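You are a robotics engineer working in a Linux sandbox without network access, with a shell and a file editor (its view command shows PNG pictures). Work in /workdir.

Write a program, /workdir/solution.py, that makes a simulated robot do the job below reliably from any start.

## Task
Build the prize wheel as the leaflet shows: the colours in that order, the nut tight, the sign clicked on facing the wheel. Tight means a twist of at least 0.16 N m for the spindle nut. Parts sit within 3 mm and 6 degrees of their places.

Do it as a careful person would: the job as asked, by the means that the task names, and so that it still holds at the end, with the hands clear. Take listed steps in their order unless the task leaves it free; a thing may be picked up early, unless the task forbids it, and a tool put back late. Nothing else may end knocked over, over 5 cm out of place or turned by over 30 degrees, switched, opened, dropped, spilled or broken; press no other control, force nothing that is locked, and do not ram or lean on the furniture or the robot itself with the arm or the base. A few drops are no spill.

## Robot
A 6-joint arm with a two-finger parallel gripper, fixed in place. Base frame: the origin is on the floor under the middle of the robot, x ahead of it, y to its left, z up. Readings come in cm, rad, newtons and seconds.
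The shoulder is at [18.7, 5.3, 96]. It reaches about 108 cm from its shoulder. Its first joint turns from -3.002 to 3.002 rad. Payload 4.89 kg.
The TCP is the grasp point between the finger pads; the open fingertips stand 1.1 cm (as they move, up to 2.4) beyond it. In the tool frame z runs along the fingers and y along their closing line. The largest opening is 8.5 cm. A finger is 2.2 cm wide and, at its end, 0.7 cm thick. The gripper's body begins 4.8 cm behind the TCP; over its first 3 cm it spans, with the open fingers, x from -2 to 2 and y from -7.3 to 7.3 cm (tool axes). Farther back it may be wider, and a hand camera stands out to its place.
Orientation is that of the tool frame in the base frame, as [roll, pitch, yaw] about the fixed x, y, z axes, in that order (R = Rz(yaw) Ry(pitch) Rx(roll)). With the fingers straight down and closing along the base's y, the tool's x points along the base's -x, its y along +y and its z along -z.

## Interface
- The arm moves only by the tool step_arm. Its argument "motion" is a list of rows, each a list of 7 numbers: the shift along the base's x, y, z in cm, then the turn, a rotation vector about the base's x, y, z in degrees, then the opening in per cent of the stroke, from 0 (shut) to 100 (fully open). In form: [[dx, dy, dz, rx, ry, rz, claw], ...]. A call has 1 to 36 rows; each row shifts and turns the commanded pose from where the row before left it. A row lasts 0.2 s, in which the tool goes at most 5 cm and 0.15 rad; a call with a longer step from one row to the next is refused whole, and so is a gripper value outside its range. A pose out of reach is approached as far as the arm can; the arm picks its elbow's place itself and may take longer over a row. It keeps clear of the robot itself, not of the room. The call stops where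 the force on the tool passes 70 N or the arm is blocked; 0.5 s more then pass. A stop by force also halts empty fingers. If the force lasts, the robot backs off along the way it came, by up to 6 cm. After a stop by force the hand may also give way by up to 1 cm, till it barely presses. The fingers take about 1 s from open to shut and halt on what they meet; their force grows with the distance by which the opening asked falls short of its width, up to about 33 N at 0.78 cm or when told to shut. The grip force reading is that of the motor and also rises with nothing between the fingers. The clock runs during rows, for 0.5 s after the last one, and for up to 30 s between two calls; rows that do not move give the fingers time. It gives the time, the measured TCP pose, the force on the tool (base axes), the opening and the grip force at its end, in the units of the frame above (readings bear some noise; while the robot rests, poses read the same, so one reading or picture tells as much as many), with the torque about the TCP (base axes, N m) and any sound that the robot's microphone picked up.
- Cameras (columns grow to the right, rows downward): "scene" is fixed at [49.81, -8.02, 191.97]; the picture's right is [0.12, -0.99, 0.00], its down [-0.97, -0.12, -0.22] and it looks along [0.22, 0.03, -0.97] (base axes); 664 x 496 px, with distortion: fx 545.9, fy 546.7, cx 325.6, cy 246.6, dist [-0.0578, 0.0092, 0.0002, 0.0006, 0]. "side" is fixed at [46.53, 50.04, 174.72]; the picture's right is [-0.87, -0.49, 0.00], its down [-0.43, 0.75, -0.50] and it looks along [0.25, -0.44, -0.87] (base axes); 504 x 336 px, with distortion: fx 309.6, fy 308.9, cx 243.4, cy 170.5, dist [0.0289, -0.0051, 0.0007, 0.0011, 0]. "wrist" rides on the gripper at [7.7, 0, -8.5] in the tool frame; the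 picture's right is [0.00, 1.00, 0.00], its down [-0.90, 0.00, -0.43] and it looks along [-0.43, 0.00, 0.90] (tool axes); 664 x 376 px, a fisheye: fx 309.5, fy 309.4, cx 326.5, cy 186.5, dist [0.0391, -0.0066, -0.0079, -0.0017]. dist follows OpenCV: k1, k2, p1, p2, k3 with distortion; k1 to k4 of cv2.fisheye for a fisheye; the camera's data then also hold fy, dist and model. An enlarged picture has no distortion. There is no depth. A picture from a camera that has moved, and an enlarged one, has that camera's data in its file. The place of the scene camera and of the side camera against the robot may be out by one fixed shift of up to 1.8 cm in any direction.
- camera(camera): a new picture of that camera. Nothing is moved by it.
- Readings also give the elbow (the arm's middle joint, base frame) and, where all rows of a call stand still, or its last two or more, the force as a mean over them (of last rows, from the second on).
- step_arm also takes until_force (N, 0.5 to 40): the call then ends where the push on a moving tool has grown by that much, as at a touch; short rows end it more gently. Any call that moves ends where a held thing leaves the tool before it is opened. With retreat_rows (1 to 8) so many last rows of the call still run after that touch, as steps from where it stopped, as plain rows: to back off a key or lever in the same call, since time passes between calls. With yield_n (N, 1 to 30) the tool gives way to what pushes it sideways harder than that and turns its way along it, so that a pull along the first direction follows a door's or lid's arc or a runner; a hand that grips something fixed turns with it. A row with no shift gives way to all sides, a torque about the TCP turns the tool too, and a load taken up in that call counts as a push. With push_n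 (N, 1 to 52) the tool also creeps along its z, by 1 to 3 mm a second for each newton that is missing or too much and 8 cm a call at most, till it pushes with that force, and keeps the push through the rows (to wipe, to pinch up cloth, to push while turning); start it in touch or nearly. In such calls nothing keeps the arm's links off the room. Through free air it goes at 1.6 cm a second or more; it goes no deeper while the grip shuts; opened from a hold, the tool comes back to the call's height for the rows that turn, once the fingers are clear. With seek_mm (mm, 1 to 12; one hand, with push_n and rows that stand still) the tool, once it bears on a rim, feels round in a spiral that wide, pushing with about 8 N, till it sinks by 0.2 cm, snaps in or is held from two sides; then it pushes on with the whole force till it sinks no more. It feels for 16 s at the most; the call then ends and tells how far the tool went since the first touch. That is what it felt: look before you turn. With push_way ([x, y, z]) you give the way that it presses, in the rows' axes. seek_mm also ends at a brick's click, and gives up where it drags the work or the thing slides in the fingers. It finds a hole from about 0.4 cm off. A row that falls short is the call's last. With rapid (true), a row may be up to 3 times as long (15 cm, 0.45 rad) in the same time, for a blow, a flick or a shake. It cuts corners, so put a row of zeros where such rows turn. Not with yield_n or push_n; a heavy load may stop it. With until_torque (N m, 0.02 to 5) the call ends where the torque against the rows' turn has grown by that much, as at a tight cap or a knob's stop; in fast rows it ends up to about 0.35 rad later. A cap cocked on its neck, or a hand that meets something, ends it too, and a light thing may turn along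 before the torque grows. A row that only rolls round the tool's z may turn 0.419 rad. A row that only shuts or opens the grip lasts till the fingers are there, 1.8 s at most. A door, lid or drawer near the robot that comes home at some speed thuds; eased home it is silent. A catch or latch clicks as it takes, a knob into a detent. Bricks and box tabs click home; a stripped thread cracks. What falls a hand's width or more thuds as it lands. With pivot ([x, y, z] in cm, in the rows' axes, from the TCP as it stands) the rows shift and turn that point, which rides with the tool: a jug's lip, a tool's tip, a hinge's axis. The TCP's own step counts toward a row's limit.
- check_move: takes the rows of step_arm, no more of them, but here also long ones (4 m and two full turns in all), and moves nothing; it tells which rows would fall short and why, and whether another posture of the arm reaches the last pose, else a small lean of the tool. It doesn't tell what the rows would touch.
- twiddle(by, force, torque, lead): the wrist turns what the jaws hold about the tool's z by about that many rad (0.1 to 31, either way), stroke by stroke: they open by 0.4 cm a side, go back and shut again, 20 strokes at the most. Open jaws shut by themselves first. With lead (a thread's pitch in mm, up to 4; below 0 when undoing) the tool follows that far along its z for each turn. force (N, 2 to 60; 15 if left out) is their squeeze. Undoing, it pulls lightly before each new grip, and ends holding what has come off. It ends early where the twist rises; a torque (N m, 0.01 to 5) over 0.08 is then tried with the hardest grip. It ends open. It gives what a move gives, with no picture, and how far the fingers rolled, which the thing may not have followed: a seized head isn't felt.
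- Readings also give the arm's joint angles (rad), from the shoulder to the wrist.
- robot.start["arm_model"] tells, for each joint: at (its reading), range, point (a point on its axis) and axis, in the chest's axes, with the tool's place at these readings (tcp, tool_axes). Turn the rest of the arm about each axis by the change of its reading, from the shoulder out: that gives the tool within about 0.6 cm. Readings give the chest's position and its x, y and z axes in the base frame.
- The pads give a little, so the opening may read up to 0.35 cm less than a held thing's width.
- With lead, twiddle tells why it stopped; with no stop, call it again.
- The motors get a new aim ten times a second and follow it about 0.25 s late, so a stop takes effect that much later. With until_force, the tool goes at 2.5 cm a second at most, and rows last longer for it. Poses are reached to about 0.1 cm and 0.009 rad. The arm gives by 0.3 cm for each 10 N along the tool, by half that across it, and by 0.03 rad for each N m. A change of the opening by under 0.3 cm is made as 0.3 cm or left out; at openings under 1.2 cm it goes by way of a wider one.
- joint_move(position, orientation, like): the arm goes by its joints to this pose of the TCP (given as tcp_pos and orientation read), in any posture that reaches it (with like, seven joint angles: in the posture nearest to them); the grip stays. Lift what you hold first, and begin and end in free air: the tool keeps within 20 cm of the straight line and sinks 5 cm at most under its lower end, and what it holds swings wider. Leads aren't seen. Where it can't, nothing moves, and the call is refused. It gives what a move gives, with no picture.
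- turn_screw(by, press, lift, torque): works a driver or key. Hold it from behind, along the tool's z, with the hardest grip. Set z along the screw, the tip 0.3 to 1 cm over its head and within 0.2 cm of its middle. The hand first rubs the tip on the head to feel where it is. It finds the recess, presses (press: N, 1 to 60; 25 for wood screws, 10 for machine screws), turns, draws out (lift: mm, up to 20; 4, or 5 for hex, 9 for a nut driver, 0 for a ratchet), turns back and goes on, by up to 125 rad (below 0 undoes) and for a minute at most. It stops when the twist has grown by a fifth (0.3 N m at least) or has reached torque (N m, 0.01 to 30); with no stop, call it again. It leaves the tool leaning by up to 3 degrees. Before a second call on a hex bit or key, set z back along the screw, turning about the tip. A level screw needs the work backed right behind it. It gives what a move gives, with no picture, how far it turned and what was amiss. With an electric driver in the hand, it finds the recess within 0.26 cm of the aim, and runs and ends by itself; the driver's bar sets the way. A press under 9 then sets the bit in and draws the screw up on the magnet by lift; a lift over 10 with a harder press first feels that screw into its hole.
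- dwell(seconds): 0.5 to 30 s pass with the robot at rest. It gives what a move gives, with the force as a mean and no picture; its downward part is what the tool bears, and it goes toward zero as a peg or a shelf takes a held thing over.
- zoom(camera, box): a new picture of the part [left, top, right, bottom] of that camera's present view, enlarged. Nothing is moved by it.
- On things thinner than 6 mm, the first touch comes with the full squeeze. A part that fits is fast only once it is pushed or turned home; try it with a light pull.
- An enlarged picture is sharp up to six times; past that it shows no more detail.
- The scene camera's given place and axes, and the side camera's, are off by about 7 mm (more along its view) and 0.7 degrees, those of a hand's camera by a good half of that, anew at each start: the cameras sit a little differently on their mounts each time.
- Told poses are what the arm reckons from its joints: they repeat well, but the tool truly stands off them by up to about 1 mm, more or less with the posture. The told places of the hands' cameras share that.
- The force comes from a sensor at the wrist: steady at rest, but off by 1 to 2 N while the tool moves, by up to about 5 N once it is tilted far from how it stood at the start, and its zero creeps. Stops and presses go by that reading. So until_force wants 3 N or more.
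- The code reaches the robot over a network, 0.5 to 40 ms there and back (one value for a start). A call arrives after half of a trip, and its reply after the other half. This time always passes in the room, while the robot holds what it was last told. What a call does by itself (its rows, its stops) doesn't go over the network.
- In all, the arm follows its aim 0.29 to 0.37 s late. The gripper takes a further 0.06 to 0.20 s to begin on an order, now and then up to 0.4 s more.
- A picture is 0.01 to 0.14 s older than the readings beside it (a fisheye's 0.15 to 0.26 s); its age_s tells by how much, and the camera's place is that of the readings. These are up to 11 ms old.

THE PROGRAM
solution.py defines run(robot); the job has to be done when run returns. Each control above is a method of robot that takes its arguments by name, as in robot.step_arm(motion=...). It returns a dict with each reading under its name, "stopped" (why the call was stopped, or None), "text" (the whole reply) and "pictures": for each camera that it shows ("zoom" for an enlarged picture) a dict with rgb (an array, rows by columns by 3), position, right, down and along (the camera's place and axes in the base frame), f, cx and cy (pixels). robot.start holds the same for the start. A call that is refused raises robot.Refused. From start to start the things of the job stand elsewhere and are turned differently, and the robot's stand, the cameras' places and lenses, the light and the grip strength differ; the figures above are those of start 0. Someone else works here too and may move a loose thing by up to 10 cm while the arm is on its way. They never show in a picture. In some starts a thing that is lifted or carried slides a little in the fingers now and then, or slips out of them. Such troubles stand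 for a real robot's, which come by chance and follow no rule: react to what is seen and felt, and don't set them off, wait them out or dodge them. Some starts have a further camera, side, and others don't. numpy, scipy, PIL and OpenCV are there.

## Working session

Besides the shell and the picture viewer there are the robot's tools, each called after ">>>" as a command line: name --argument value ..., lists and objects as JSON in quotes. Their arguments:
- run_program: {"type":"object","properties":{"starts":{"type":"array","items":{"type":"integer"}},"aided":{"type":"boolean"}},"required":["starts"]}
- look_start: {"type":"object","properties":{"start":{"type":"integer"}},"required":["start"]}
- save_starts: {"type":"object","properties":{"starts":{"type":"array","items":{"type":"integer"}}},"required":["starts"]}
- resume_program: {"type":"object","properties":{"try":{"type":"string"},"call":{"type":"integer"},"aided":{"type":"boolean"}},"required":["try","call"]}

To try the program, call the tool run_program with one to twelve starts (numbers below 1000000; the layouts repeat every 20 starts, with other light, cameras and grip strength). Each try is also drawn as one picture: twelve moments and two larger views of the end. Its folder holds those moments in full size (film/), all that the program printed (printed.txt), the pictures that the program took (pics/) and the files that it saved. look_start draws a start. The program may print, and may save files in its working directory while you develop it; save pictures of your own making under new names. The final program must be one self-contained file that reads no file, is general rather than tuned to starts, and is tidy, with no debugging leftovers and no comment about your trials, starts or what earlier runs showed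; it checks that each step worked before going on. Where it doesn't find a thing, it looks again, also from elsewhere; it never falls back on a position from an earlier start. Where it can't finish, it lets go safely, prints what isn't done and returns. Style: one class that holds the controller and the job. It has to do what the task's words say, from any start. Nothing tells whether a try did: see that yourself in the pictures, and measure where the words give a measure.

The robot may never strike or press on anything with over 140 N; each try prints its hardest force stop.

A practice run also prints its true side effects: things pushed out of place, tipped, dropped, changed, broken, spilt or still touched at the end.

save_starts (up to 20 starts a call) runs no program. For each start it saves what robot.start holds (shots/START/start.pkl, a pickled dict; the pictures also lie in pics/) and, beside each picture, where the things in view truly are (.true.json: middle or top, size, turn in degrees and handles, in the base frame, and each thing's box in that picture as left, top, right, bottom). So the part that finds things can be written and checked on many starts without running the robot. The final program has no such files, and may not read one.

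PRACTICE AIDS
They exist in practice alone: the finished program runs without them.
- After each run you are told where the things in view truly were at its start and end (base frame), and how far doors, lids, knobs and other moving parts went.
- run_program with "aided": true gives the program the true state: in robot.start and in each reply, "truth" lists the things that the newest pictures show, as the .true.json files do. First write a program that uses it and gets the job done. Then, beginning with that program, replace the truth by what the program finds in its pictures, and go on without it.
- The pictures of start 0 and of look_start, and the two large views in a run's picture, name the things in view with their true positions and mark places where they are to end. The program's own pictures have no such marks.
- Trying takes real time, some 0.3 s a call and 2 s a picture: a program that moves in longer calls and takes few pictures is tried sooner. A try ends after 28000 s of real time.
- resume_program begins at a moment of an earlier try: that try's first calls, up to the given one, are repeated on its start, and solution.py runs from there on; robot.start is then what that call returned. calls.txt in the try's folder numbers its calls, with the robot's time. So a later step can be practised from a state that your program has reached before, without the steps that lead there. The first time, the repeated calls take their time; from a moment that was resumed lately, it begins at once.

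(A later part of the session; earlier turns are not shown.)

View /workdir/a.jpg

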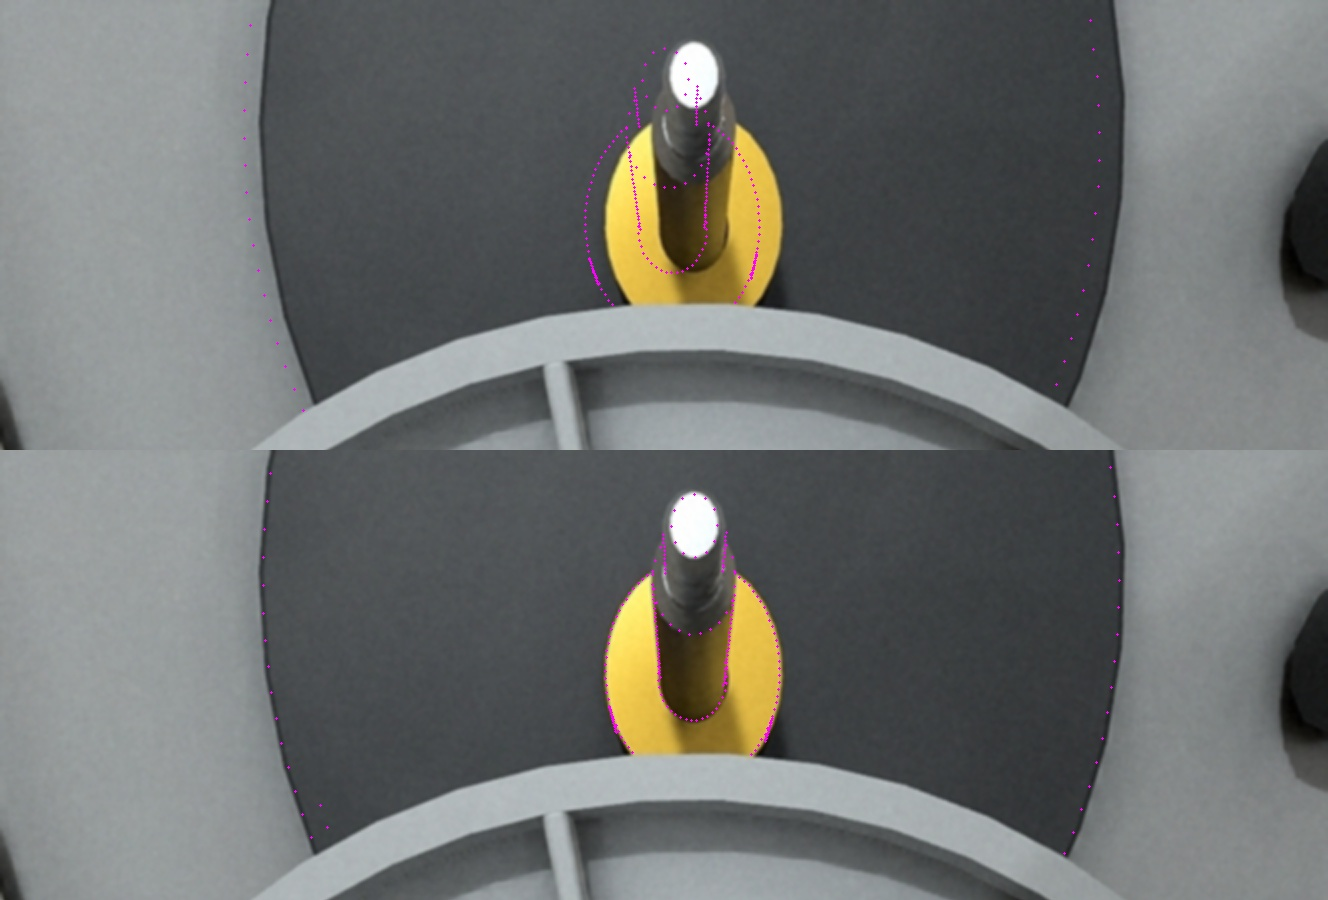

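```bash
cd /workdir && ls && wc -l src/*.py && cat mk.sh && cat src/10_geometry.py src/20_models.py
```

```text
a.jpg
base.py
collect.py
core.py
dev.py
drop.py
e0.py
e1.py
e2.py
e20.py
e21.py
e22.py
e3.py
e4.py
ed.py
geo.py
l2.sh
lv.py
mk.sh
mont.py
off.py
pics
r16.sh
rs.sh
runs
rv.py
shots
solution.py
src
start0
t1.py
t10.py
t11.py
t12.py
t13.py
t14.py
t15.py
t16.py
t17.py
t18.py
t2.py
t20.py
t21.py
t22.py
t23.py
t24.py
t3.py
t4.py
t5.py
t6.py
t7.py
t8.py
t9.py
v
vis.py
  189 src/10_geometry.py
  210 src/20_models.py
  273 src/30_vision.py
  265 src/40_arm.py
  229 src/50_find.py
  271 src/60_handle.py
  136 src/70_job.py
 1573 total
#!/bin/bash
# mk.sh [extra files...] : builds solution.py from src (+ dev files)
cd /workdir
python3 - "$@" <<'PY'
import sys,glob
parts=[open(f).read().strip('\n') for f in sorted(glob.glob('src/*.py'))]
out=''
for f,p in zip(sorted(glob.glob('src/*.py')),parts):
    out+=('' if not out else '\n\n' if p.startswith('    ') else '\n\n\n')+p
out+='\n'
open('core.py','w').write(out)
for f in sys.argv[1:]: out+='\n\n'+open(f).read()
open('solution.py','w').write(out)
PY
python3 -c "import ast;ast.parse(open('solution.py').read())" && wc -l solution.py
"""Builds the prize wheel that the leaflet shows.

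Every part has a 3-D model whose edges are fitted to pictures. A part is found, gripped, measured
again in the fingers, put in its place under force control and then checked by camera.
Lengths are in cm, and poses are 4 x 4 matrices in the base frame unless their name says otherwise.
"""
import itertools

import cv2
import numpy as np
from scipy.optimize import least_squares, linear_sum_assignment
from scipy.spatial.transform import Rotation

X, Y, Z = np.eye(3)
FINGERS_DOWN = np.diag([-1.0, 1.0, -1.0, 1.0])


# ---------------------------------------------------------------- poses and solids

def frame(place=(0, 0, 0), turn=(0, 0, 0)):
    pose = np.eye(4)
    pose[:3, :3] = cv2.Rodrigues(np.array(turn, float))[0]
    pose[:3, 3] = place
    return pose


def turned(axis, degrees):
    return frame(turn=np.radians(degrees) * axis)


def inverse(pose):
    result = np.eye(4)
    result[:3, :3] = pose[:3, :3].T
    result[:3, 3] = -pose[:3, :3].T @ pose[:3, 3]
    return result


def apply(pose, points):
    return np.asarray(points, float) @ pose[:3, :3].T + pose[:3, 3]


def shifted(pose, by):
    return frame(by) @ pose


def unit(vectors):
    return vectors / np.maximum(np.linalg.norm(vectors, axis=-1, keepdims=True), 1e-12)


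def turn_between(first, second):
    """Rotation vector, in base axes, that takes the first pose's axes to the second's."""
    return Rotation.from_matrix(second[:3, :3] @ first[:3, :3].T).as_rotvec()


def angle(first, second):
    return np.degrees(np.arccos(np.clip(first @ second, -1, 1)))


def tilt(pose):
    return angle(pose[:3, 2], Z)


def heading(vector):
    return np.degrees(np.arctan2(vector[1], vector[0]))


def wrapped(degrees, period=360.0):
    return (degrees + period / 2) % period - period / 2


def nudged(pose, step, pivot):
    """The pose shifted by step[:3] and turned by step[3:] about the pivot."""
    return frame(pivot + step[:3], step[3:]) @ frame(-pivot) @ pose


def aligned(pose, direction, pivot):
    """The pose turned about the pivot, the shortest way, till its z axis has the direction."""
    turn = unit(np.cross(pose[:3, 2], direction)) * np.radians(angle(pose[:3, 2], direction))
    return nudged(pose, np.r_[0, 0, 0, turn], pivot)


def circle(radius, sides=40, at=(0, 0)):
    a = np.arange(sides) * 2 * np.pi / sides
    return np.c_[np.cos(a), np.sin(a)] * radius + at


def rectangle(width, length, at=(0, 0)):
    return np.array([[-width, -length], [width, -length], [width, length], [-width, length]]) / 2 + at


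def arc(radius, start, end, count):
    a = np.radians(np.linspace(start, end, count))
    return radius * np.c_[np.cos(a), np.sin(a)]


def prism(outline, low, high, step, rims=(0, 1), sides=True, solid=True, pose=np.eye(4)):
    """A convex prism: samples of its edges, and its faces as planes.

    An edge sample is a row of place, direction and the normals of the two faces that meet there;
    the normals are zero where the edge is sharp, and so shows from every side.
    """
    corners = np.asarray(outline, float)
    spans = np.roll(corners, -1, 0) - corners
    ends = np.r_[0, np.cumsum(np.linalg.norm(spans, axis=1))]
    along = np.c_[unit(spans), np.zeros(len(spans))]
    normals = np.cross(along, Z)
    count = max(12, int(ends[-1] / step))
    run = (np.arange(count) + 0.5) / count * ends[-1]
    side = np.searchsorted(ends, run) - 1
    rim = corners[side] + along[side, :2] * (run - ends[side])[:, None]
    rows = [np.c_[rim, np.full(count, (low, high)[k]), along[side], np.zeros((count, 6))] for k in rims]
    if sides:
        count = max(1, int((high - low) / step))
        for k, corner in enumerate(corners):
            faces = np.r_[normals[k - 1], normals[k]] * (normals[k - 1] @ normals[k] > 0.85)
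            rows += [np.r_[corner, low + (j + 0.5) / count * (high - low), Z, faces][None] for j in range(count)]
    hull = np.vstack([np.c_[corners, np.full(len(corners), z)] for z in (low, high)])
    planes = np.vstack([np.c_[normals, (normals[:, :2] * corners).sum(1)], [0, 0, 1, high], [0, 0, -1, -low]])
    middle = (hull.min(0) + hull.max(0)) / 2
    solids = [(planes, middle, np.linalg.norm(hull - middle, axis=1).max(), hull)] if solid else []
    return placed({'edges': np.vstack(rows + [np.zeros((0, 12))]), 'solids': solids}, pose)


def line(outline, height, step, pose=np.eye(4)):
    """The edge samples of a flat, closed line such as the rim of a hole."""
    return prism(outline, height, height, step, rims=(1,), sides=False, solid=False, pose=pose)


def placed_solids(solids, pose):
    result = []
    for planes, middle, radius, hull in solids:
        normals = planes[:, :3] @ pose[:3, :3].T
        result.append((np.c_[normals, planes[:, 3] + normals @ pose[:3, 3]], apply(pose, middle), radius,
                       apply(pose, hull)))
    return result


def placed(shape, pose):
    edges = (shape['edges'].reshape(-1, 3) @ pose[:3, :3].T).reshape(-1, 12)
    edges[:, :3] += pose[:3, 3]
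    return {'edges': edges, 'solids': placed_solids(shape['solids'], pose)}


def joined(*pieces, **traits):
    solids = [solid for piece in pieces for solid in piece['solids']]
    hull = np.vstack([solid[3] for solid in solids])
    middle = (hull.min(0) + hull.max(0)) / 2
    return dict(edges=np.vstack([piece['edges'] for piece in pieces]), solids=solids, hull=hull, middle=middle,
                radius=np.linalg.norm(hull - middle, axis=1).max(), **traits)


def distances(points, solids, within):
    """How far each point is from the nearest solid (a lower bound); 'within' where it is farther."""
    result = np.full(len(points), float(within))
    if solids:
        middles, radii = np.array([s[1] for s in solids]), np.array([s[2] for s in solids])
        rough = np.linalg.norm(points[:, None] - middles, axis=2) - radii
        for k in np.flatnonzero((rough < within).any(0)):
            planes = solids[k][0]
            result = np.minimum(result, np.maximum((points @ planes[:, :3].T - planes[:, 3]).max(1), rough[:, k]))
    return result


def ray_misses(points, eye, middles):
    """How far the lines of sight from the eye to the points pass from each of the middles."""
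    rays, offsets = points - eye, middles - eye
    lengths = np.linalg.norm(rays, axis=1, keepdims=True)
    along = rays / lengths @ offsets.T
    near = np.clip(along, 0, lengths)
    return np.sqrt(np.maximum((offsets ** 2).sum(1) - 2 * along * near + near ** 2, 0))


def hidden(points, eye, solids, balls=None):
    """Which points lie behind one of the solids or balls, seen from the eye."""
    result = np.zeros(len(points), bool)
    if balls is not None:
        result |= (ray_misses(points, eye, balls[:, :3]) < balls[:, 3] + 0.12).any(1)
    if solids:
        near = ray_misses(points, eye, np.array([s[1] for s in solids])) < [s[2] for s in solids]
        for k in np.flatnonzero(near.any(0)):
            planes, rows = solids[k][0], np.flatnonzero(near[:, k] & ~result)
            height = points[rows] @ planes[:, :3].T - planes[:, 3] + 0.03
            drop = height - (planes[:, :3] @ eye - planes[:, 3] + 0.03)
            crossing = height / np.where(np.abs(drop) < 1e-9, 1e-9, drop)
            enters = np.where(drop > -1e-9, crossing, 0).max(1, initial=0)
            result[rows] = enters < np.where(drop <= -1e-9, crossing, 1).min(1, initial=1)
    return result


# ---------------------------------------------------------------- the kit and the hand

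# Each part's own frame stands as it does in the finished wheel: z up, y from the spindle to the post.
# rests: the turns in which a part can lie. period: the turn about z after which it looks the same.
# spots: points on its surface that show its colour.
UPRIGHT = np.eye(4)
RIM = joined(prism(circle(10.0, 96), 0, 1.12, 0.5, rims=(), sides=False), line(circle(10.0, 96), 1.17, 0.4),
             line(circle(9.58, 96), 1.17, 0.5))
PEG = joined(prism(circle(0.594, 24, (0, 7.81)), 0.79, 2.63, 0.15, rims=(0,)),
             line(circle(0.44, 24, (0, 7.81)), 2.77, 0.06))
SHAPES = {
    'foot': joined(
        prism(np.vstack([arc(8.36, 136.3, 403.7, 50), [[1.96, 14.15], [-1.96, 14.15]]]), 0, 1.25, 0.4, sides=False),
        prism(circle(0.59, 24), 1.25, 6.42, 0.15), prism(circle(0.4, 24), 6.6, 7.7, 0.1, rims=()),
        line(circle(0.29), 7.82, 0.15), prism(rectangle(2.78, 2.78, (0, 12.34)), 1.25, 3.22, 0.2),
        line(rectangle(1.65, 1.65, (0, 12.34)), 3.22, 0.2),
        rests=[UPRIGHT], period=360, sure=0.42,
        spots=np.c_[np.vstack([circle(5.0, 12), [(x, y) for x in (-2.3, 2.3) for y in (11, 12)]]), np.full(16, 1.25)]),
    'wheel': joined(
        RIM, prism(circle(1.6), 1.12, 2.97, 0.2, rims=(1,)), line(circle(0.61), 2.97, 0.15),
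        *[line(rectangle(0.24, 7.6, (0, 5.6)), 1.12, 0.5, turned(Z, 22.5 + 45 * k)) for k in range(8)],
        rests=[UPRIGHT], period=45, spots=np.c_[circle(6.0, 8), np.full(8, 1.13)]),
    'collar': joined(
        prism(circle(1.594), 0, 1.6, 0.1), line(circle(0.63), 0, 0.1), line(circle(0.63), 1.6, 0.1),
        rests=[UPRIGHT, turned(X, 90)], period=0,
        spots=np.vstack([np.c_[circle(r, 12), np.full(12, z)] for r, z in ((1.1, 0), (1.6, 0.8), (1.1, 1.6))])),
    'cover': joined(
        prism(circle(2.494, 64), 0, 2.0, 0.14), line(circle(0.63), 2.0, 0.08), line(circle(2.12), 0, 0.2),
        rests=[UPRIGHT, turned(X, 90)], period=0,
        spots=np.vstack([np.c_[circle(r, 12), np.full(12, z)] for r, z in ((1.6, 0), (2.5, 1.0), (1.6, 2.0))])),
    'nut': joined(
        prism(circle(1.402, 12), 0.4, 1.5, 0.08), prism(circle(0.8, 24), 0, 0.4, 0.08, rims=(0,)),
        line(circle(0.43), 0, 0.08), line(circle(0.43), 1.5, 0.08),
        rests=[UPRIGHT, turned(X, 90) @ turned(Z, 15)], period=30,
        spots=np.vstack([np.c_[circle(r, 12), np.full(12, z)] for r, z in ((1.1, 0.4), (1.4, 0.95), (0.9, 1.5))])),
    'post': joined(
        prism(rectangle(1.555, 1.555), 0, 5.97, 0.15), prism(rectangle(0.957, 0.957), 5.97, 8.55, 0.1),
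        line(rectangle(1.555, 1.555), 0, 0.07),
        rests=[UPRIGHT, turned(X, 90)], period=90,
        spots=np.vstack([np.c_[circle(0.79, 4), np.full(4, z)] for z in (2.5, 4.0, 5.5)] + [8.55 * Z])),
    'arrow': joined(
        prism(rectangle(2.42, 2.42), 0, 1.17, 0.12), line(rectangle(1.05, 1.05), 1.17, 0.1),
        prism([[0, -5.145], [1.197, -1.21], [-1.197, -1.21]], 0, 1.15, 0.12),
        rests=[UPRIGHT], period=360,
        spots=np.array([[x, y, z] for x, y in ((-0.85, 0), (0.85, 0), (0, 0.85), (0, -1.8), (0, -2.6), (0, -3.4))
                        for z in (0, 1.17)])),
    'sign': joined(
        prism(rectangle(2.42, 2.42), 0.02, 1.97, 0.15), prism(rectangle(6.945, 0.555), 2.0, 5.95, 0.15),
        rests=[UPRIGHT, turned(X, 103), turned(X, 125)], period=180,
        spots=np.array([[x, y, z] for x in (-2.9, 2.9) for y, z in ((-0.28, 2.5), (0.28, 2.5), (0, 5.95))]
                       + [[x, y, z] for x in (-0.6, 0.6) for y, z in ((-1.21, 1), (1.21, 1), (-0.8, 1.97), (0.8, 1.97))])),
    'wedge': joined(
        prism(np.vstack([[[-0.553, 1.85], [0.553, 1.85]], arc(9.38, 68.7, 111.3, 12)]), 0, 0.79, 0.15), PEG,
        rests=[UPRIGHT], period=360,
        spots=np.array([[x * side, y, z] for x, y in ((0.3, 2.6), (0.5, 3.4), (0.3, 4.2), (2.2, 7.6), (2.5, 8.3),
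                                                      (1.6, 8.5)) for side in (-1, 1) for z in (0, 0.79)])),
    'board': joined(prism(rectangle(29.8, 23.85), 0, 0.9, 0.5, rims=(1,), sides=False),
                    rests=[UPRIGHT], period=180, yaws=range(-90, 90, 3),
                    spots=np.array([[x, y, 0.9] for x in np.linspace(-13.5, 13.5, 6) for y in (-10.7, 10.7)])),
    'leaflet': joined(
        prism(rectangle(41.6, 30.0, (0, 15.0)), -0.3, 0, 0.8, rims=(1,), sides=False),
        *[line(rectangle(9.9, 8.6, (x, y)), 0, 1.2) for x in (-15.0, -4.97, 5.07, 15.1) for y in (5.1, 13.85, 22.6)],
        line(circle(2.84, at=(15.2, 3.96)), 0, 0.3),
        rests=[turned(X, 60.75)], period=360, yaws=range(-126, -53, 3),
        spots=np.array([[x, y, 0] for x in (-19.2, -9.2, 0.9, 10.9) for y in (1.5, 10.3, 19.0)])),
}
POST_HOLDER, SIGN_PEG = np.array([-8.5, -9.75, 0.9]), np.array([13.25, 8.4, 0.9])
RACK = (prism(rectangle(2.75, 2.75, POST_HOLDER[:2]), 0.9, 2.45, 1)['solids']
        + prism(circle(0.5, 8, SIGN_PEG[:2]), 0.9, 2.3, 1)['solids'])
LEAFLET_PROP = prism([[-0.5, 30.0], [-0.5, 0.0], [26.0, 14.6]], -21, 21, 9, pose=turned(Y, 90))['solids']
COLOUR_DISC = np.array([15.2, 3.96, 0])

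WEDGES = ('red', 'orange', 'yellow', 'green', 'blue', 'pink', 'white', 'black')
TILES = list(itertools.product((48, 72, 96), range(-60, 61, 24)))
LEAFLET_TILES = list(itertools.product(range(76, 120, 12), range(-36, 37, 12)))
VIEW_PAIRS = (((-12, 0), (18, 0)), ((15, 80), (-12, 0)), ((15, -80), (-12, 0)), ((18, 0), (15, 80)))
BOARDS = ('wheel board', 'wedge board')
STROKE, FINGER_WIDTH = 8.5, 2.2

# Colours in the terms of tone(), then the spreads of hue and of lightness; metal mirrors what is near it.
TONES = {
    'red': (0.30, 0.155, -0.6, 0.035, 0.4), 'orange': (0.26, 0.26, -0.43, 0.035, 0.4),
    'yellow': (0.075, 0.275, -0.17, 0.035, 0.4), 'green': (-0.21, 0.065, -0.74, 0.04, 0.4),
    'blue': (-0.08, -0.26, -0.57, 0.04, 0.4), 'pink': (0.155, 0.015, -0.16, 0.035, 0.4),
    'white': (0.01, 0.015, 0.1, 0.03, 0.3), 'black': (0, -0.01, -1.1, 0.03, 0.4),
    'foot': (0, -0.01, -1.0, 0.03, 0.3), 'wheel': (0, 0, 0, 0.03, 0.3), 'nut': (0, 0, -1.15, 0.03, 0.4),
    'collar': (0.105, 0.29, -0.45, 0.04, 0.7), 'cover': (0, 0.01, -0.3, 0.06, 1.5),
    'post': (0.02, 0.04, -0.3, 0.05, 1.0), 'arrow': (0.34, 0.18, -0.65, 0.04, 0.4),
    'sign': (0.085, 0.32, -0.33, 0.04, 0.6), 'board': (0.07, 0.125, -0.26, 0.04, 0.4),
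    'leaflet': (0.01, 0.02, -0.12, 0.04, 0.5),
}


def kind(name):
    return 'wedge' if name in WEDGES else name.split()[-1]


def shape_of(name):
    return SHAPES[kind(name)]


def fingertip(gap):
    """How far the fingertips stand beyond the TCP at this opening."""
    return float(np.interp(gap, (0, 2.1, 3.46, 5.13, 6.84, 8.5), (2.42, 2.39, 2.29, 2.05, 1.69, 1.1)))


def hand_balls(gap):
    """The hand as balls (x, y, z, radius) in the tool frame."""
    tip, half = fingertip(gap), gap / 2
    balls = [(x, side * (half + 0.35), tip - back, 0.35) for back in np.arange(0.35, 3.7, 0.55)
             for x in (-0.75, -0.25, 0.25, 0.75) for side in (-1, 1)]
    for side in (-1, 1):
        balls += [(x, side * (half + out), tip - back, radius) for x in (-0.45, 0.45)
                  for out, back, radius in ((0.6, 1.9, 0.55), (0.8, 2.7, 0.7), (1.1, 3.6, 0.9), (1.4, 4.7, 1.2))]
        balls += [(0, side * (half + 1.5), tip - 6.0, 1.7), (0, side * (half / 2 + 3.0), -6.4, 2.1),
                  (0, side * 4.8, -8.6, 2.4), (0, side * 2.0, -6.9, 2.2)]
    balls += [(x, side * (half + out), tip, 0) for x in (-1.1, 1.1) for out in (0, 0.7) for side in (-1, 1)]
    balls += [(0, 0, -9.5, 4.0), (0, 0, -14.0, 4.6), (0, 0, -19.0, 4.8)]
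    return np.array(balls)


CAMERA_BALLS = np.array([(x, y, z, 2.0) for x, z in ((8.5, -9.6), (5.5, -11.0)) for y in (-2.6, 0, 2.6)])


def grips(point, width, depth, turns, swings=(0, 12, 24, 36, 48, 56), rises=(0, 0.25), price=0.0, hold=UPRIGHT):
    """Ways to hold a part, as (price, tool pose in the part's frame, opening).

    The fingers come down the z of 'hold', close along its y across the point and reach 'depth' below it.
    They are turned about that z, and swung about the closing line through their lower corner.
    """
    result = []
    for turn, swing, rise in itertools.product(turns, {*swings, *(-np.array(swings))}, rises):
        corner = np.copysign(FINGER_WIDTH / 2, swing) * X
        place = corner * np.cos(np.radians(swing)) ** 2 + (rise - depth) * Z
        pose = (frame(point) @ hold @ turned(Z, turn) @ frame(place) @ turned(Y, swing)
                @ frame(fingertip(width) * Z - corner) @ FINGERS_DOWN)
        result.append((price + abs(swing) / 25 + 2 * rise, pose, width))
    return result


def spares(shape, grip):
    """Whether the opened fingers keep off the part."""
    balls = hand_balls(grip[2] + 1)
    return (distances(apply(grip[1], balls[:, :3]), shape['solids'], 9) - balls[:, 3]).min() > 0.25


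def fallen_grips(height, width, depth, turns, lean, swings=(0, 12, 24, 36, 48, 56)):
    """Makeshift grips across the axis of a part that lies with this lean."""
    return [grip for turn in turns for grip in grips((0, 0, height), width, depth, (90, 270), swings, price=MAKESHIFT,
                                                     hold=turned(Z, turn) @ turned(X, lean))]


def flat_grips(point, thickness, turn):
    """Makeshift grips on the two faces of a flat part, from the edge that the turn leads to."""
    return grips(point, thickness, 0.6, (0, 180), (0, 20, 40), (0,), MAKESHIFT + 3, turned(Z, turn) @ turned(X, 90))


# A grip with this price or more will do for carrying a part, but not for fitting it.
MAKESHIFT = 2.0
GRIPS = {
    'collar': (grips((0, 0, 0.8), 3.2, 0.5, range(0, 360, 15), rises=(0, 0.25, 0.55))
               + fallen_grips(0.8, 3.2, 0.8, range(0, 360, 30), 90, (0, 20, 40))),
    'wheel': grips((0, 0, 2.2), 3.2, 0.8, range(0, 360, 15), swings=(0, 12, 24)),
    'wedge': ([grip for turn in range(-180, 180, 15)
               for grip in grips((0, 7.81, 1.9), 1.19, 0.8, [90 + turn], price=abs(turn) / 200)]
              + flat_grips((1.85, 6.8, 0.4), 0.79, 67.5) + flat_grips((-1.85, 6.8, 0.4), 0.79, -67.5)),
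    'cover': (grips((0, 0, 1.0), 5.0, 0.6, range(0, 360, 15))
              + fallen_grips(1.0, 5.0, 0.8, range(0, 360, 30), 90, (0, 20, 40))
              + fallen_grips(1.0, 5.0, 0.6, range(0, 180, 30), 180)),
    'nut': (grips((0, 0, 0.95), 2.71, 0.55, range(15, 360, 30), swings=(0,), rises=(0, 0.15))
            + grips((0, 0, 0.95), 2.71, 0.7, range(15, 360, 30), swings=(12, 24, 36, 48, 56), price=MAKESHIFT)
            + fallen_grips(0.95, 2.71, 0.7, range(15, 360, 30), 90, (0, 20, 40))
            + fallen_grips(0.95, 2.71, 0.35, range(15, 180, 30), 180)),
    'post': (grips((0, 0, 4.8), 1.56, 1.0, range(0, 360, 90), swings=(0, 12, 24, 36), rises=(0,))
             + [grip for height in (3.5, 4.8, 1.4) for grip in fallen_grips(height, 1.56, 0.55, range(0, 360, 90), 90)]),
    'arrow': (grips((0, 0, 0.6), 2.42, 0.35, (90, 270))
              + flat_grips((0, 0, 0.6), 1.17, 90) + flat_grips((0, 0, 0.6), 1.17, -90)),
    'sign': (grips((0, 0, 4.6), 0.56, 1.0, (0, 180), swings=(0, 12, 24), rises=(0,))
             + [grip for side in (-1, 1) for height, width, depth, price in
                ((3.2, 6.95, 0.7, 0), (2.5, 6.95, 0.7, 1), (0.6, 2.42, 0.5, 0), (0.2, 2.42, 0, 1))
                for grip in grips((0, 0, height), width, depth, (90, 270), range(0, 61, 10), price=MAKESHIFT + price,
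                                  hold=turned(X, 90 * side)) if spares(SHAPES['sign'], grip)]
             + [grip for side in (-1, 1) for grip in grips((0, 0.47 * side, 2.98), 6.1, 0.35, (0, 180), rises=(0,),
                                                           price=MAKESHIFT + 4, hold=turned(X, 103 * side))]),
}

# The turns in which a part is put down between two grips, each stage one step farther from upright.
# A flat part is leaned on its edge so that it falls the right way up.
STAGES = {
    'collar': [[turned(X, 90)]], 'wheel': [], 'post': [[turned(X, 90)]], 'sign': [[turned(X, 103)]],
    'cover': [[turned(X, 90)], [turned(X, 180)]], 'nut': [[turned(X, 90) @ turned(Z, 15)], [turned(X, 180)]],
    'wedge': [[turned(Y, 60 * side) @ turned(Z, 22.5 * side) for side in (-1, 1)]],
    'arrow': [[turned(Y, 55 * side) for side in (-1, 1)]],
}

# For each part: what carries it, its place there, how far it slides in, and the push (N) that takes it home.
SEATS = {
    'collar': ('foot', (0, 0, 1.2), 6.6, 10), 'wheel': ('foot', (0, 0, 2.8), 5.0, 10),
    'wedge': ('wheel', (0, 0, 0.6), 0.6, 0), 'cover': ('foot', (0, 0, 4.4), 3.4, 10),
    'nut': ('foot', (0, 0, 6.6), 1.2, 8), 'post': ('foot', (0, 12.34, 1.2), 2.0, 12),
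    'arrow': ('post', (0, 0, 6.0), 2.6, 10), 'sign': ('post', (0, 0, 7.2), 1.4, 10),
}
# For each carrier: its freedom in a fit, and the turns from which fits start.
PLAY = {'foot': ((0.3, 0.002, 0.02, 3), range(-6, 7, 2)), 'wheel': ((0.2, 0.02, 0.5, 6), np.arange(-22.5, 22.5, 4.5)),
        'post': ((0.05, 0.003, 0.03, 0.5), [0])}
ON_SPINDLE = ('collar', 'wheel', 'cover', 'nut')
THREAD, PITCH_MM, NUT_TWIST = 0.75, 1.25, 0.3
POCKET_PLAY = 0.03
DITHERS = ((0, 0), (0, -0.1), (0, 0.1), (0.1, 0), (-0.1, 0))
CLICK_PUSHES = (27, 38)
```

```bash
cd /workdir && cat src/30_vision.py
```

```text
# ---------------------------------------------------------------- pictures

def make_view(picture, camera, white, balls=None):
    """An enlarged picture with the camera's pose, the colour of the bare table and the hand in it."""
    return dict(image=cv2.GaussianBlur(picture['rgb'].astype(np.float32), (0, 0), 0.8), f=picture['f'],
                centre=np.array([picture['cx'], picture['cy']]), camera=camera, white=white, balls=balls)


def camera_pose(picture):
    pose = np.eye(4)
    axes = np.c_[picture['right'], picture['down'], picture['along']]
    pose[:3, :3], pose[:3, 3] = Rotation.from_matrix(axes).as_matrix(), picture['position']
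    return pose


def project(view, points):
    local = (points - view['camera'][:3, 3]) @ view['camera'][:3, :3]
    return local[..., :2] / np.maximum(local[..., 2:], 0.1) * view['f'] + view['centre']


def inside(view, pixels, margin=3):
    return ((pixels > margin) & (pixels < np.array(view['image'].shape[1::-1]) - 1 - margin)).all(-1)


def sample(image, pixels):
    pixels = pixels.astype(np.float32)
    return cv2.remap(image, pixels[..., 0], pixels[..., 1], cv2.INTER_LINEAR, borderMode=cv2.BORDER_REPLICATE)


def seen_edges(shape, pose, view, others=(), whole=False):
    """Places and directions of the edge samples that the view should show."""
    eye, edges = view['camera'][:3, 3], shape['edges']
    own_eye = apply(inverse(pose), eye)
    sight = own_eye - edges[:, :3]
    edges = edges[(sight * edges[:, 6:9]).sum(1) * (sight * edges[:, 9:]).sum(1) <= 0]
    edges = edges[~hidden(edges[:, :3], own_eye, shape['solids'])]
    points, directions = apply(pose, edges[:, :3]), edges[:, 3:6] @ pose[:3, :3].T
    if whole:
        return points, directions
    shown = inside(view, project(view, points)) & ~hidden(points, eye, others, view['balls'])
    return points[shown], directions[shown]


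def steps_across(view, pixels, normals, reach):
    """Offsets and strengths (0 to 1) of the four clearest steps of colour on each line."""
    offsets = np.arange(-reach - 2, reach + 3)
    lines = pixels[:, None] + offsets[:, None] * normals[:, None]
    sideways = normals[:, None, ::-1] * [1, -1]
    profile = np.mean([sample(view['image'], lines + k * sideways) for k in (-4, -2, 0, 2, 4)], 0) + 12
    slope = np.linalg.norm(profile[:, 2:] - profile[:, :-2], axis=2)
    contrast = slope[:, 1:-1] / np.linalg.norm(cv2.blur(profile, (5, 1))[:, 2:-2], axis=2)
    peaks = contrast * ((slope[:, 1:-1] >= slope[:, :-2]) & (slope[:, 1:-1] > slope[:, 2:]))
    best, rows = np.argsort(-peaks, axis=1)[:, :4], np.arange(len(pixels))[:, None]
    before, top, after = (slope[rows, best + k] for k in range(3))
    exact = np.clip(0.5 * (before - after) / np.minimum(before - 2 * top + after, -1e-6), -0.5, 0.5)
    return best - reach + exact, np.clip((peaks[rows, best] - 0.012) / 0.05, 0, 1)


def measure_edges(shape, pose, view, others, pivot, blur):
    """For each edge sample in view: how a step of the pose moves it, and the picture's edges near it."""
    points, directions = seen_edges(shape, pose, view, others)
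    if len(points) < 8:
        return None
    pixels = project(view, points)
    normals = unit(project(view, points + 0.01 * directions) - pixels)[:, ::-1] * [1, -1]
    axes = view['camera'][:3, :3]
    scales = view['f'] / ((points - view['camera'][:3, 3]) @ axes[:, 2])
    slant = -(normals * (pixels - view['centre'])).sum(1) / view['f']
    gradient = np.c_[normals, slant] @ axes.T * scales[:, None]
    scale = np.median(scales)
    width = max(blur * scale, 0.8)
    offsets, strengths = steps_across(view, pixels, normals, int(2.5 * width) + 3)
    return np.c_[gradient, np.cross(points - pivot, gradient)], offsets, strengths, width, scale


def fit(shape, pose, views, freedom, blur=0.2, others=()):
    """Fits a shape's edges to the views, from a pose about twice 'blur' off at most.

    freedom: how far the pose may be off sideways, in height (cm), in tilt and in turn (degrees).
    Returns the pose, the share of its edges that each view confirms, and the fit's information matrix.
    """
    side, height, lean, turn = freedom
    prior = np.diag(np.r_[side, side, height, np.radians([lean, lean, turn])] ** -2.0)
    total, information = np.zeros(6), prior
    for blur in np.geomspace(blur, 0.02, 2 + int(2.2 * np.log(blur / 0.02))):
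        pivot = apply(pose, shape['middle'])
        measured = [measure_edges(shape, pose, view, others, pivot, blur) for view in views]
        step = np.zeros(6)
        for _ in range(6):
            information, pull = prior.copy(), -prior @ total
            for jacobian, offsets, strengths, width, scale in filter(None, measured):
                weights = strengths * np.exp(-0.5 * ((offsets - (jacobian @ step)[:, None]) / width) ** 2)
                weights /= (weights.sum(1, keepdims=True) + 0.15) * ((0.04 * scale) ** 2 + width ** 2)
                information += jacobian.T @ (jacobian * weights.sum(1)[:, None])
                pull += jacobian.T @ (weights * offsets).sum(1)
            step = np.linalg.solve(information, pull)
        pose, total = nudged(pose, step, pivot), total + step
    support = np.zeros(len(views))
    for k, found in enumerate(measured):
        if found:
            jacobian, offsets, strengths, _, scale = found
            close = np.exp(-0.5 * ((offsets - (jacobian @ step)[:, None]) / max(0.035 * scale, 1.0)) ** 2)
            support[k] = (np.sqrt(strengths) * close).max(1).sum() / max(len(offsets), 40)
    return pose, support, information


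def tone(rgb, white):
    """Colour as red against green, yellow against blue, and lightness, all against the bare table."""
    red, green, blue = np.moveaxis((rgb + 4.0) / (white + 4.0), -1, 0)
    total = red + green + blue
    return np.stack([(red - green) / total, (red + green - 2 * blue) / total / 2, np.log(total / 3)], -1)


def unlikeness(name, rgb, white):
    """How unlike the named thing's colour these are, in squared spreads. Saturation counts for little."""
    *hue, lightness, hue_spread, spread = TONES[name.split()[-1]]
    tones, hue = tone(rgb, white), np.array(hue)
    strength = np.clip(tones[..., :2] @ hue / (hue @ hue + 1e-9), 0.7, 1.4)
    off = np.linalg.norm(tones[..., :2] - strength[..., None] * hue, axis=-1)
    return (off / hue_spread) ** 2 + ((tones[..., 2] - lightness) / spread) ** 2


def colour_at(view, points):
    """The median colour of the view at these points."""
    return np.median(sample(view['image'], project(view, points)[None])[0], axis=0)


def shown_spots(shape, pose, eye):
    """The shape's colour spots that can be seen from the eye, weighted by how squarely they face it."""
    spots, own_eye = shape['spots'], apply(inverse(pose), eye)
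    normals = unit(np.transpose([distances(spots + step, shape['solids'], 1) - distances(spots - step, shape['solids'], 1)
                                 for step in 0.05 * np.eye(3)]))
    weights = np.maximum((normals * unit(own_eye - spots)).sum(1), 0) ** 2 * ~hidden(spots, own_eye, shape['solids'])
    return apply(pose, spots), weights


def colour_match(name, pose, view, others=()):
    """From 0 to 1, how well the view shows the named thing's colour at this pose."""
    eye = view['camera'][:3, 3]
    spots, weights = shown_spots(shape_of(name), pose, eye)
    pixels = project(view, spots)
    weights = weights * (inside(view, pixels) & ~hidden(spots, eye, others, view['balls']))
    if weights.sum() < 0.1 or view['white'] is None:
        return 1.0
    off = unlikeness(name, sample(view['image'], pixels[None])[0], view['white'])
    return min(1.0, 1.15 * np.average(1 / (1 + (off / 7) ** 2), weights=weights))


def resting(shape, rest, spot, yaw):
    """The pose of a shape that lies in this rest with its middle above the spot."""
    pose = turned(Z, yaw) @ rest
    return shifted(pose, spot - np.r_[apply(pose, shape['middle'])[:2], apply(pose, shape['hull'])[:, 2].min()])


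def lowered(shape, pose, eye, floor):
    """The pose moved along the line of sight till the shape's lowest point has the floor's height."""
    sight = apply(pose, shape['middle']) - eye
    return shifted(pose, sight * (floor - apply(pose, shape['hull'])[:, 2].min()) / sight[2])


def flattened(name, view, spot, cell, size):
    """The view laid onto a level grid round the spot, as edge directions and likeness of colour."""
    grid = np.arange(-size, size + 1) * cell
    ground = np.stack([*np.meshgrid(spot[0] + grid, spot[1] + grid), np.full((len(grid),) * 2, spot[2])], -1)
    pixels = project(view, ground)
    flat = sum(sample(view['image'], project(view, ground + 0.3 * cell * np.array([x, y, 0])))
               for x in (-1, 1) for y in (-1, 1)) / 4
    shown = inside(view, pixels)
    light = np.linalg.norm(cv2.blur(flat, (3, 3)) + 12, axis=2, keepdims=True)
    across, down = (cv2.Sobel(flat, -1, k, 1 - k, scale=0.25) / light for k in (1, 0))
    moments = [cv2.GaussianBlur(m.sum(2) * shown, (0, 0), 1.1)
               for m in (down ** 2 - across ** 2, -2 * across * down, down ** 2 + across ** 2)]
    colour = shown * (1.0 if view['white'] is None else np.exp(-unlikeness(name, flat, view['white']) / 4))
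    return np.dstack([moments[0] / (moments[2] + 0.0012), moments[1] / (moments[2] + 0.0012), colour]).astype(np.float32)


def attitudes(shape):
    """Turns, about 26 degrees apart, in which a shape that has fallen may lie or lean. A broad one only leans."""
    leans = (0, 22, 45, 68, 90, 115, 140, 162, 180) if shape['radius'] < 8 else (0, 10, 20, 32)
    return [turned(X, lean) @ turned(Z, spin) for lean in leans for spin in
            np.linspace(0, shape['period'], 1 + int(shape['period'] / 27 * np.sin(np.radians(lean))), endpoint=False)]


def search(name, shape, view, spot, half):
    """Scored poses in which a shape may rest within 'half' of the spot: its outline is slid over the view."""
    cell = float(np.clip(shape['radius'] / 24, 0.12, 0.4))
    size, border = int(half / cell), int(min(1.5 * shape['radius'] + 1, 34) / cell)
    centre = spot + (12.0 if name == 'leaflet' else 1.0) * Z
    field = flattened(name, view, centre, cell, size + border)
    if cv2.blur(field[..., 2], (7, 7))[border // 2:-border // 2, border // 2:-border // 2].max() < 0.35:
        return []
    eye, found = view['camera'][:3, 3], []
    for rest in shape['rests']:
        period = shape['period'] if abs(rest[2, 2]) > 0.99 else 360
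        for yaw in shape.get('yaws', np.arange(0, max(period, 1), 7.5 if shape['radius'] > 4 else 15)):
            pose = resting(shape, rest, spot, yaw)
            points, directions = seen_edges(shape, pose, view, whole=True)
            spots, weights = shown_spots(shape, pose, eye)
            points, ahead, spots = [(eye + (p - eye) * (centre[2] - eye[2]) / (p[:, 2:] - eye[2]) - centre)[:, :2] / cell
                                    for p in (points, points + 0.01 * directions, spots)]
            along = unit(ahead - points)
            template = np.zeros((2 * border + 1, 2 * border + 1, 3), np.float32)
            layers = ((points, along[:, 0] ** 2 - along[:, 1] ** 2), (points, 2 * along.prod(1)),
                      (spots, 0.4 * weights / (weights.mean() + 1e-6)))
            for k, (where, value) in enumerate(layers):
                columns, rows = np.clip(np.rint(where).astype(int) + border, 0, 2 * border).T
                np.add.at(template[..., k], (rows, columns), value / max(len(where), 1))
            scores = cv2.matchTemplate(field, template, cv2.TM_CCORR)
            for _ in range(2):
                _, score, _, at = cv2.minMaxLoc(scores)
                found.append((score, shifted(pose, np.r_[(np.array(at) - size) * cell, 0])))
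                cv2.circle(scores, at, int(0.6 * shape['radius'] / cell), -1, -1)
    return found


def distinct(found, shape, count, degrees=25):
    """The best few of the scored poses that aren't near copies of a better one."""
    kept = []
    for entry in sorted(found, key=lambda entry: -entry[0]):
        middle = apply(entry[1], shape['middle'])
        if not any(np.linalg.norm(middle - apply(other[1], shape['middle'])) < max(1.0, 0.25 * shape['radius'])
                   and mismatch(shape, entry[1], other[1])[1] < degrees for other in kept):
            kept.append(entry)
            if len(kept) == count:
                break
    return kept


def mismatch(shape, pose, goal):
    """How far a pose is from the goal in cm and in degrees, but for turns that leave the shape the same."""
    distance = np.linalg.norm(apply(pose, shape['middle']) - apply(goal, shape['middle']))
    lean = angle(pose[:3, 2], goal[:3, 2])
    if not shape['period']:
        return distance, lean
    turn = heading((inverse(goal) @ aligned(pose, goal[:3, 2], pose[:3, 3]))[:3, 0])
    return distance, max(lean, abs(wrapped(turn, shape['period'])))


def lettering(view, pose):
    """The share of thin, dark strokes on the face of the sign's plate that the view shows."""
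    side = np.sign(apply(inverse(pose), view['camera'][:3, 3])[1])
    across, up = np.meshgrid(np.arange(-3.1, 3.1, 0.05), np.arange(2.4, 5.5, 0.05))
    face = sample(view['image'], project(view, apply(pose, np.dstack([across, 0 * up + 0.28 * side, up]))))
    strokes = cv2.morphologyEx(np.log(face[..., :2].mean(2) + 5), cv2.MORPH_BLACKHAT, np.ones((11, 11)))
    return np.mean(strokes > 0.4)


def hand_eye(shape, pose, views):
    """Finds the wrist camera's error from several views of a shape; returns it and the shape's pose."""
    error = np.eye(4)
    for blur in (0.45, 0.1):
        fits = []
        for view in views:
            camera = view['camera'] @ error
            seen, support, information = fit(shape, pose, [dict(view, camera=camera)], (2, 2, 4, 6), blur)
            if support[0] > 0.45:
                spread = np.linalg.inv(information) + np.diag([0.02] * 3 + [0.001] * 3) ** 2
                fits.append((view['camera'], inverse(camera) @ seen, np.linalg.cholesky(np.linalg.inv(spread)).T))
        if len(fits) < 4:
            raise RuntimeError('the wrist camera could not be calibrated')

        def residuals(values):
            lens, true = frame(values[:3], values[3:6]), nudged(pose, values[6:], pose[:3, 3])
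            result = [values[:6] / [0.5, 0.5, 0.5, 0.01, 0.01, 0.01]]
            for camera, local, weight in fits:
                seen = camera @ lens @ local
                shift = apply(true, shape['middle']) - apply(seen, shape['middle'])
                result.append(weight @ np.r_[shift, turn_between(seen, true)])
            return np.concatenate(result)

        values = least_squares(residuals, np.zeros(12), loss='soft_l1', f_scale=2).x
        error, pose = frame(values[:3], values[3:6]), nudged(pose, values[6:], pose[:3, 3])
    return error, pose
```

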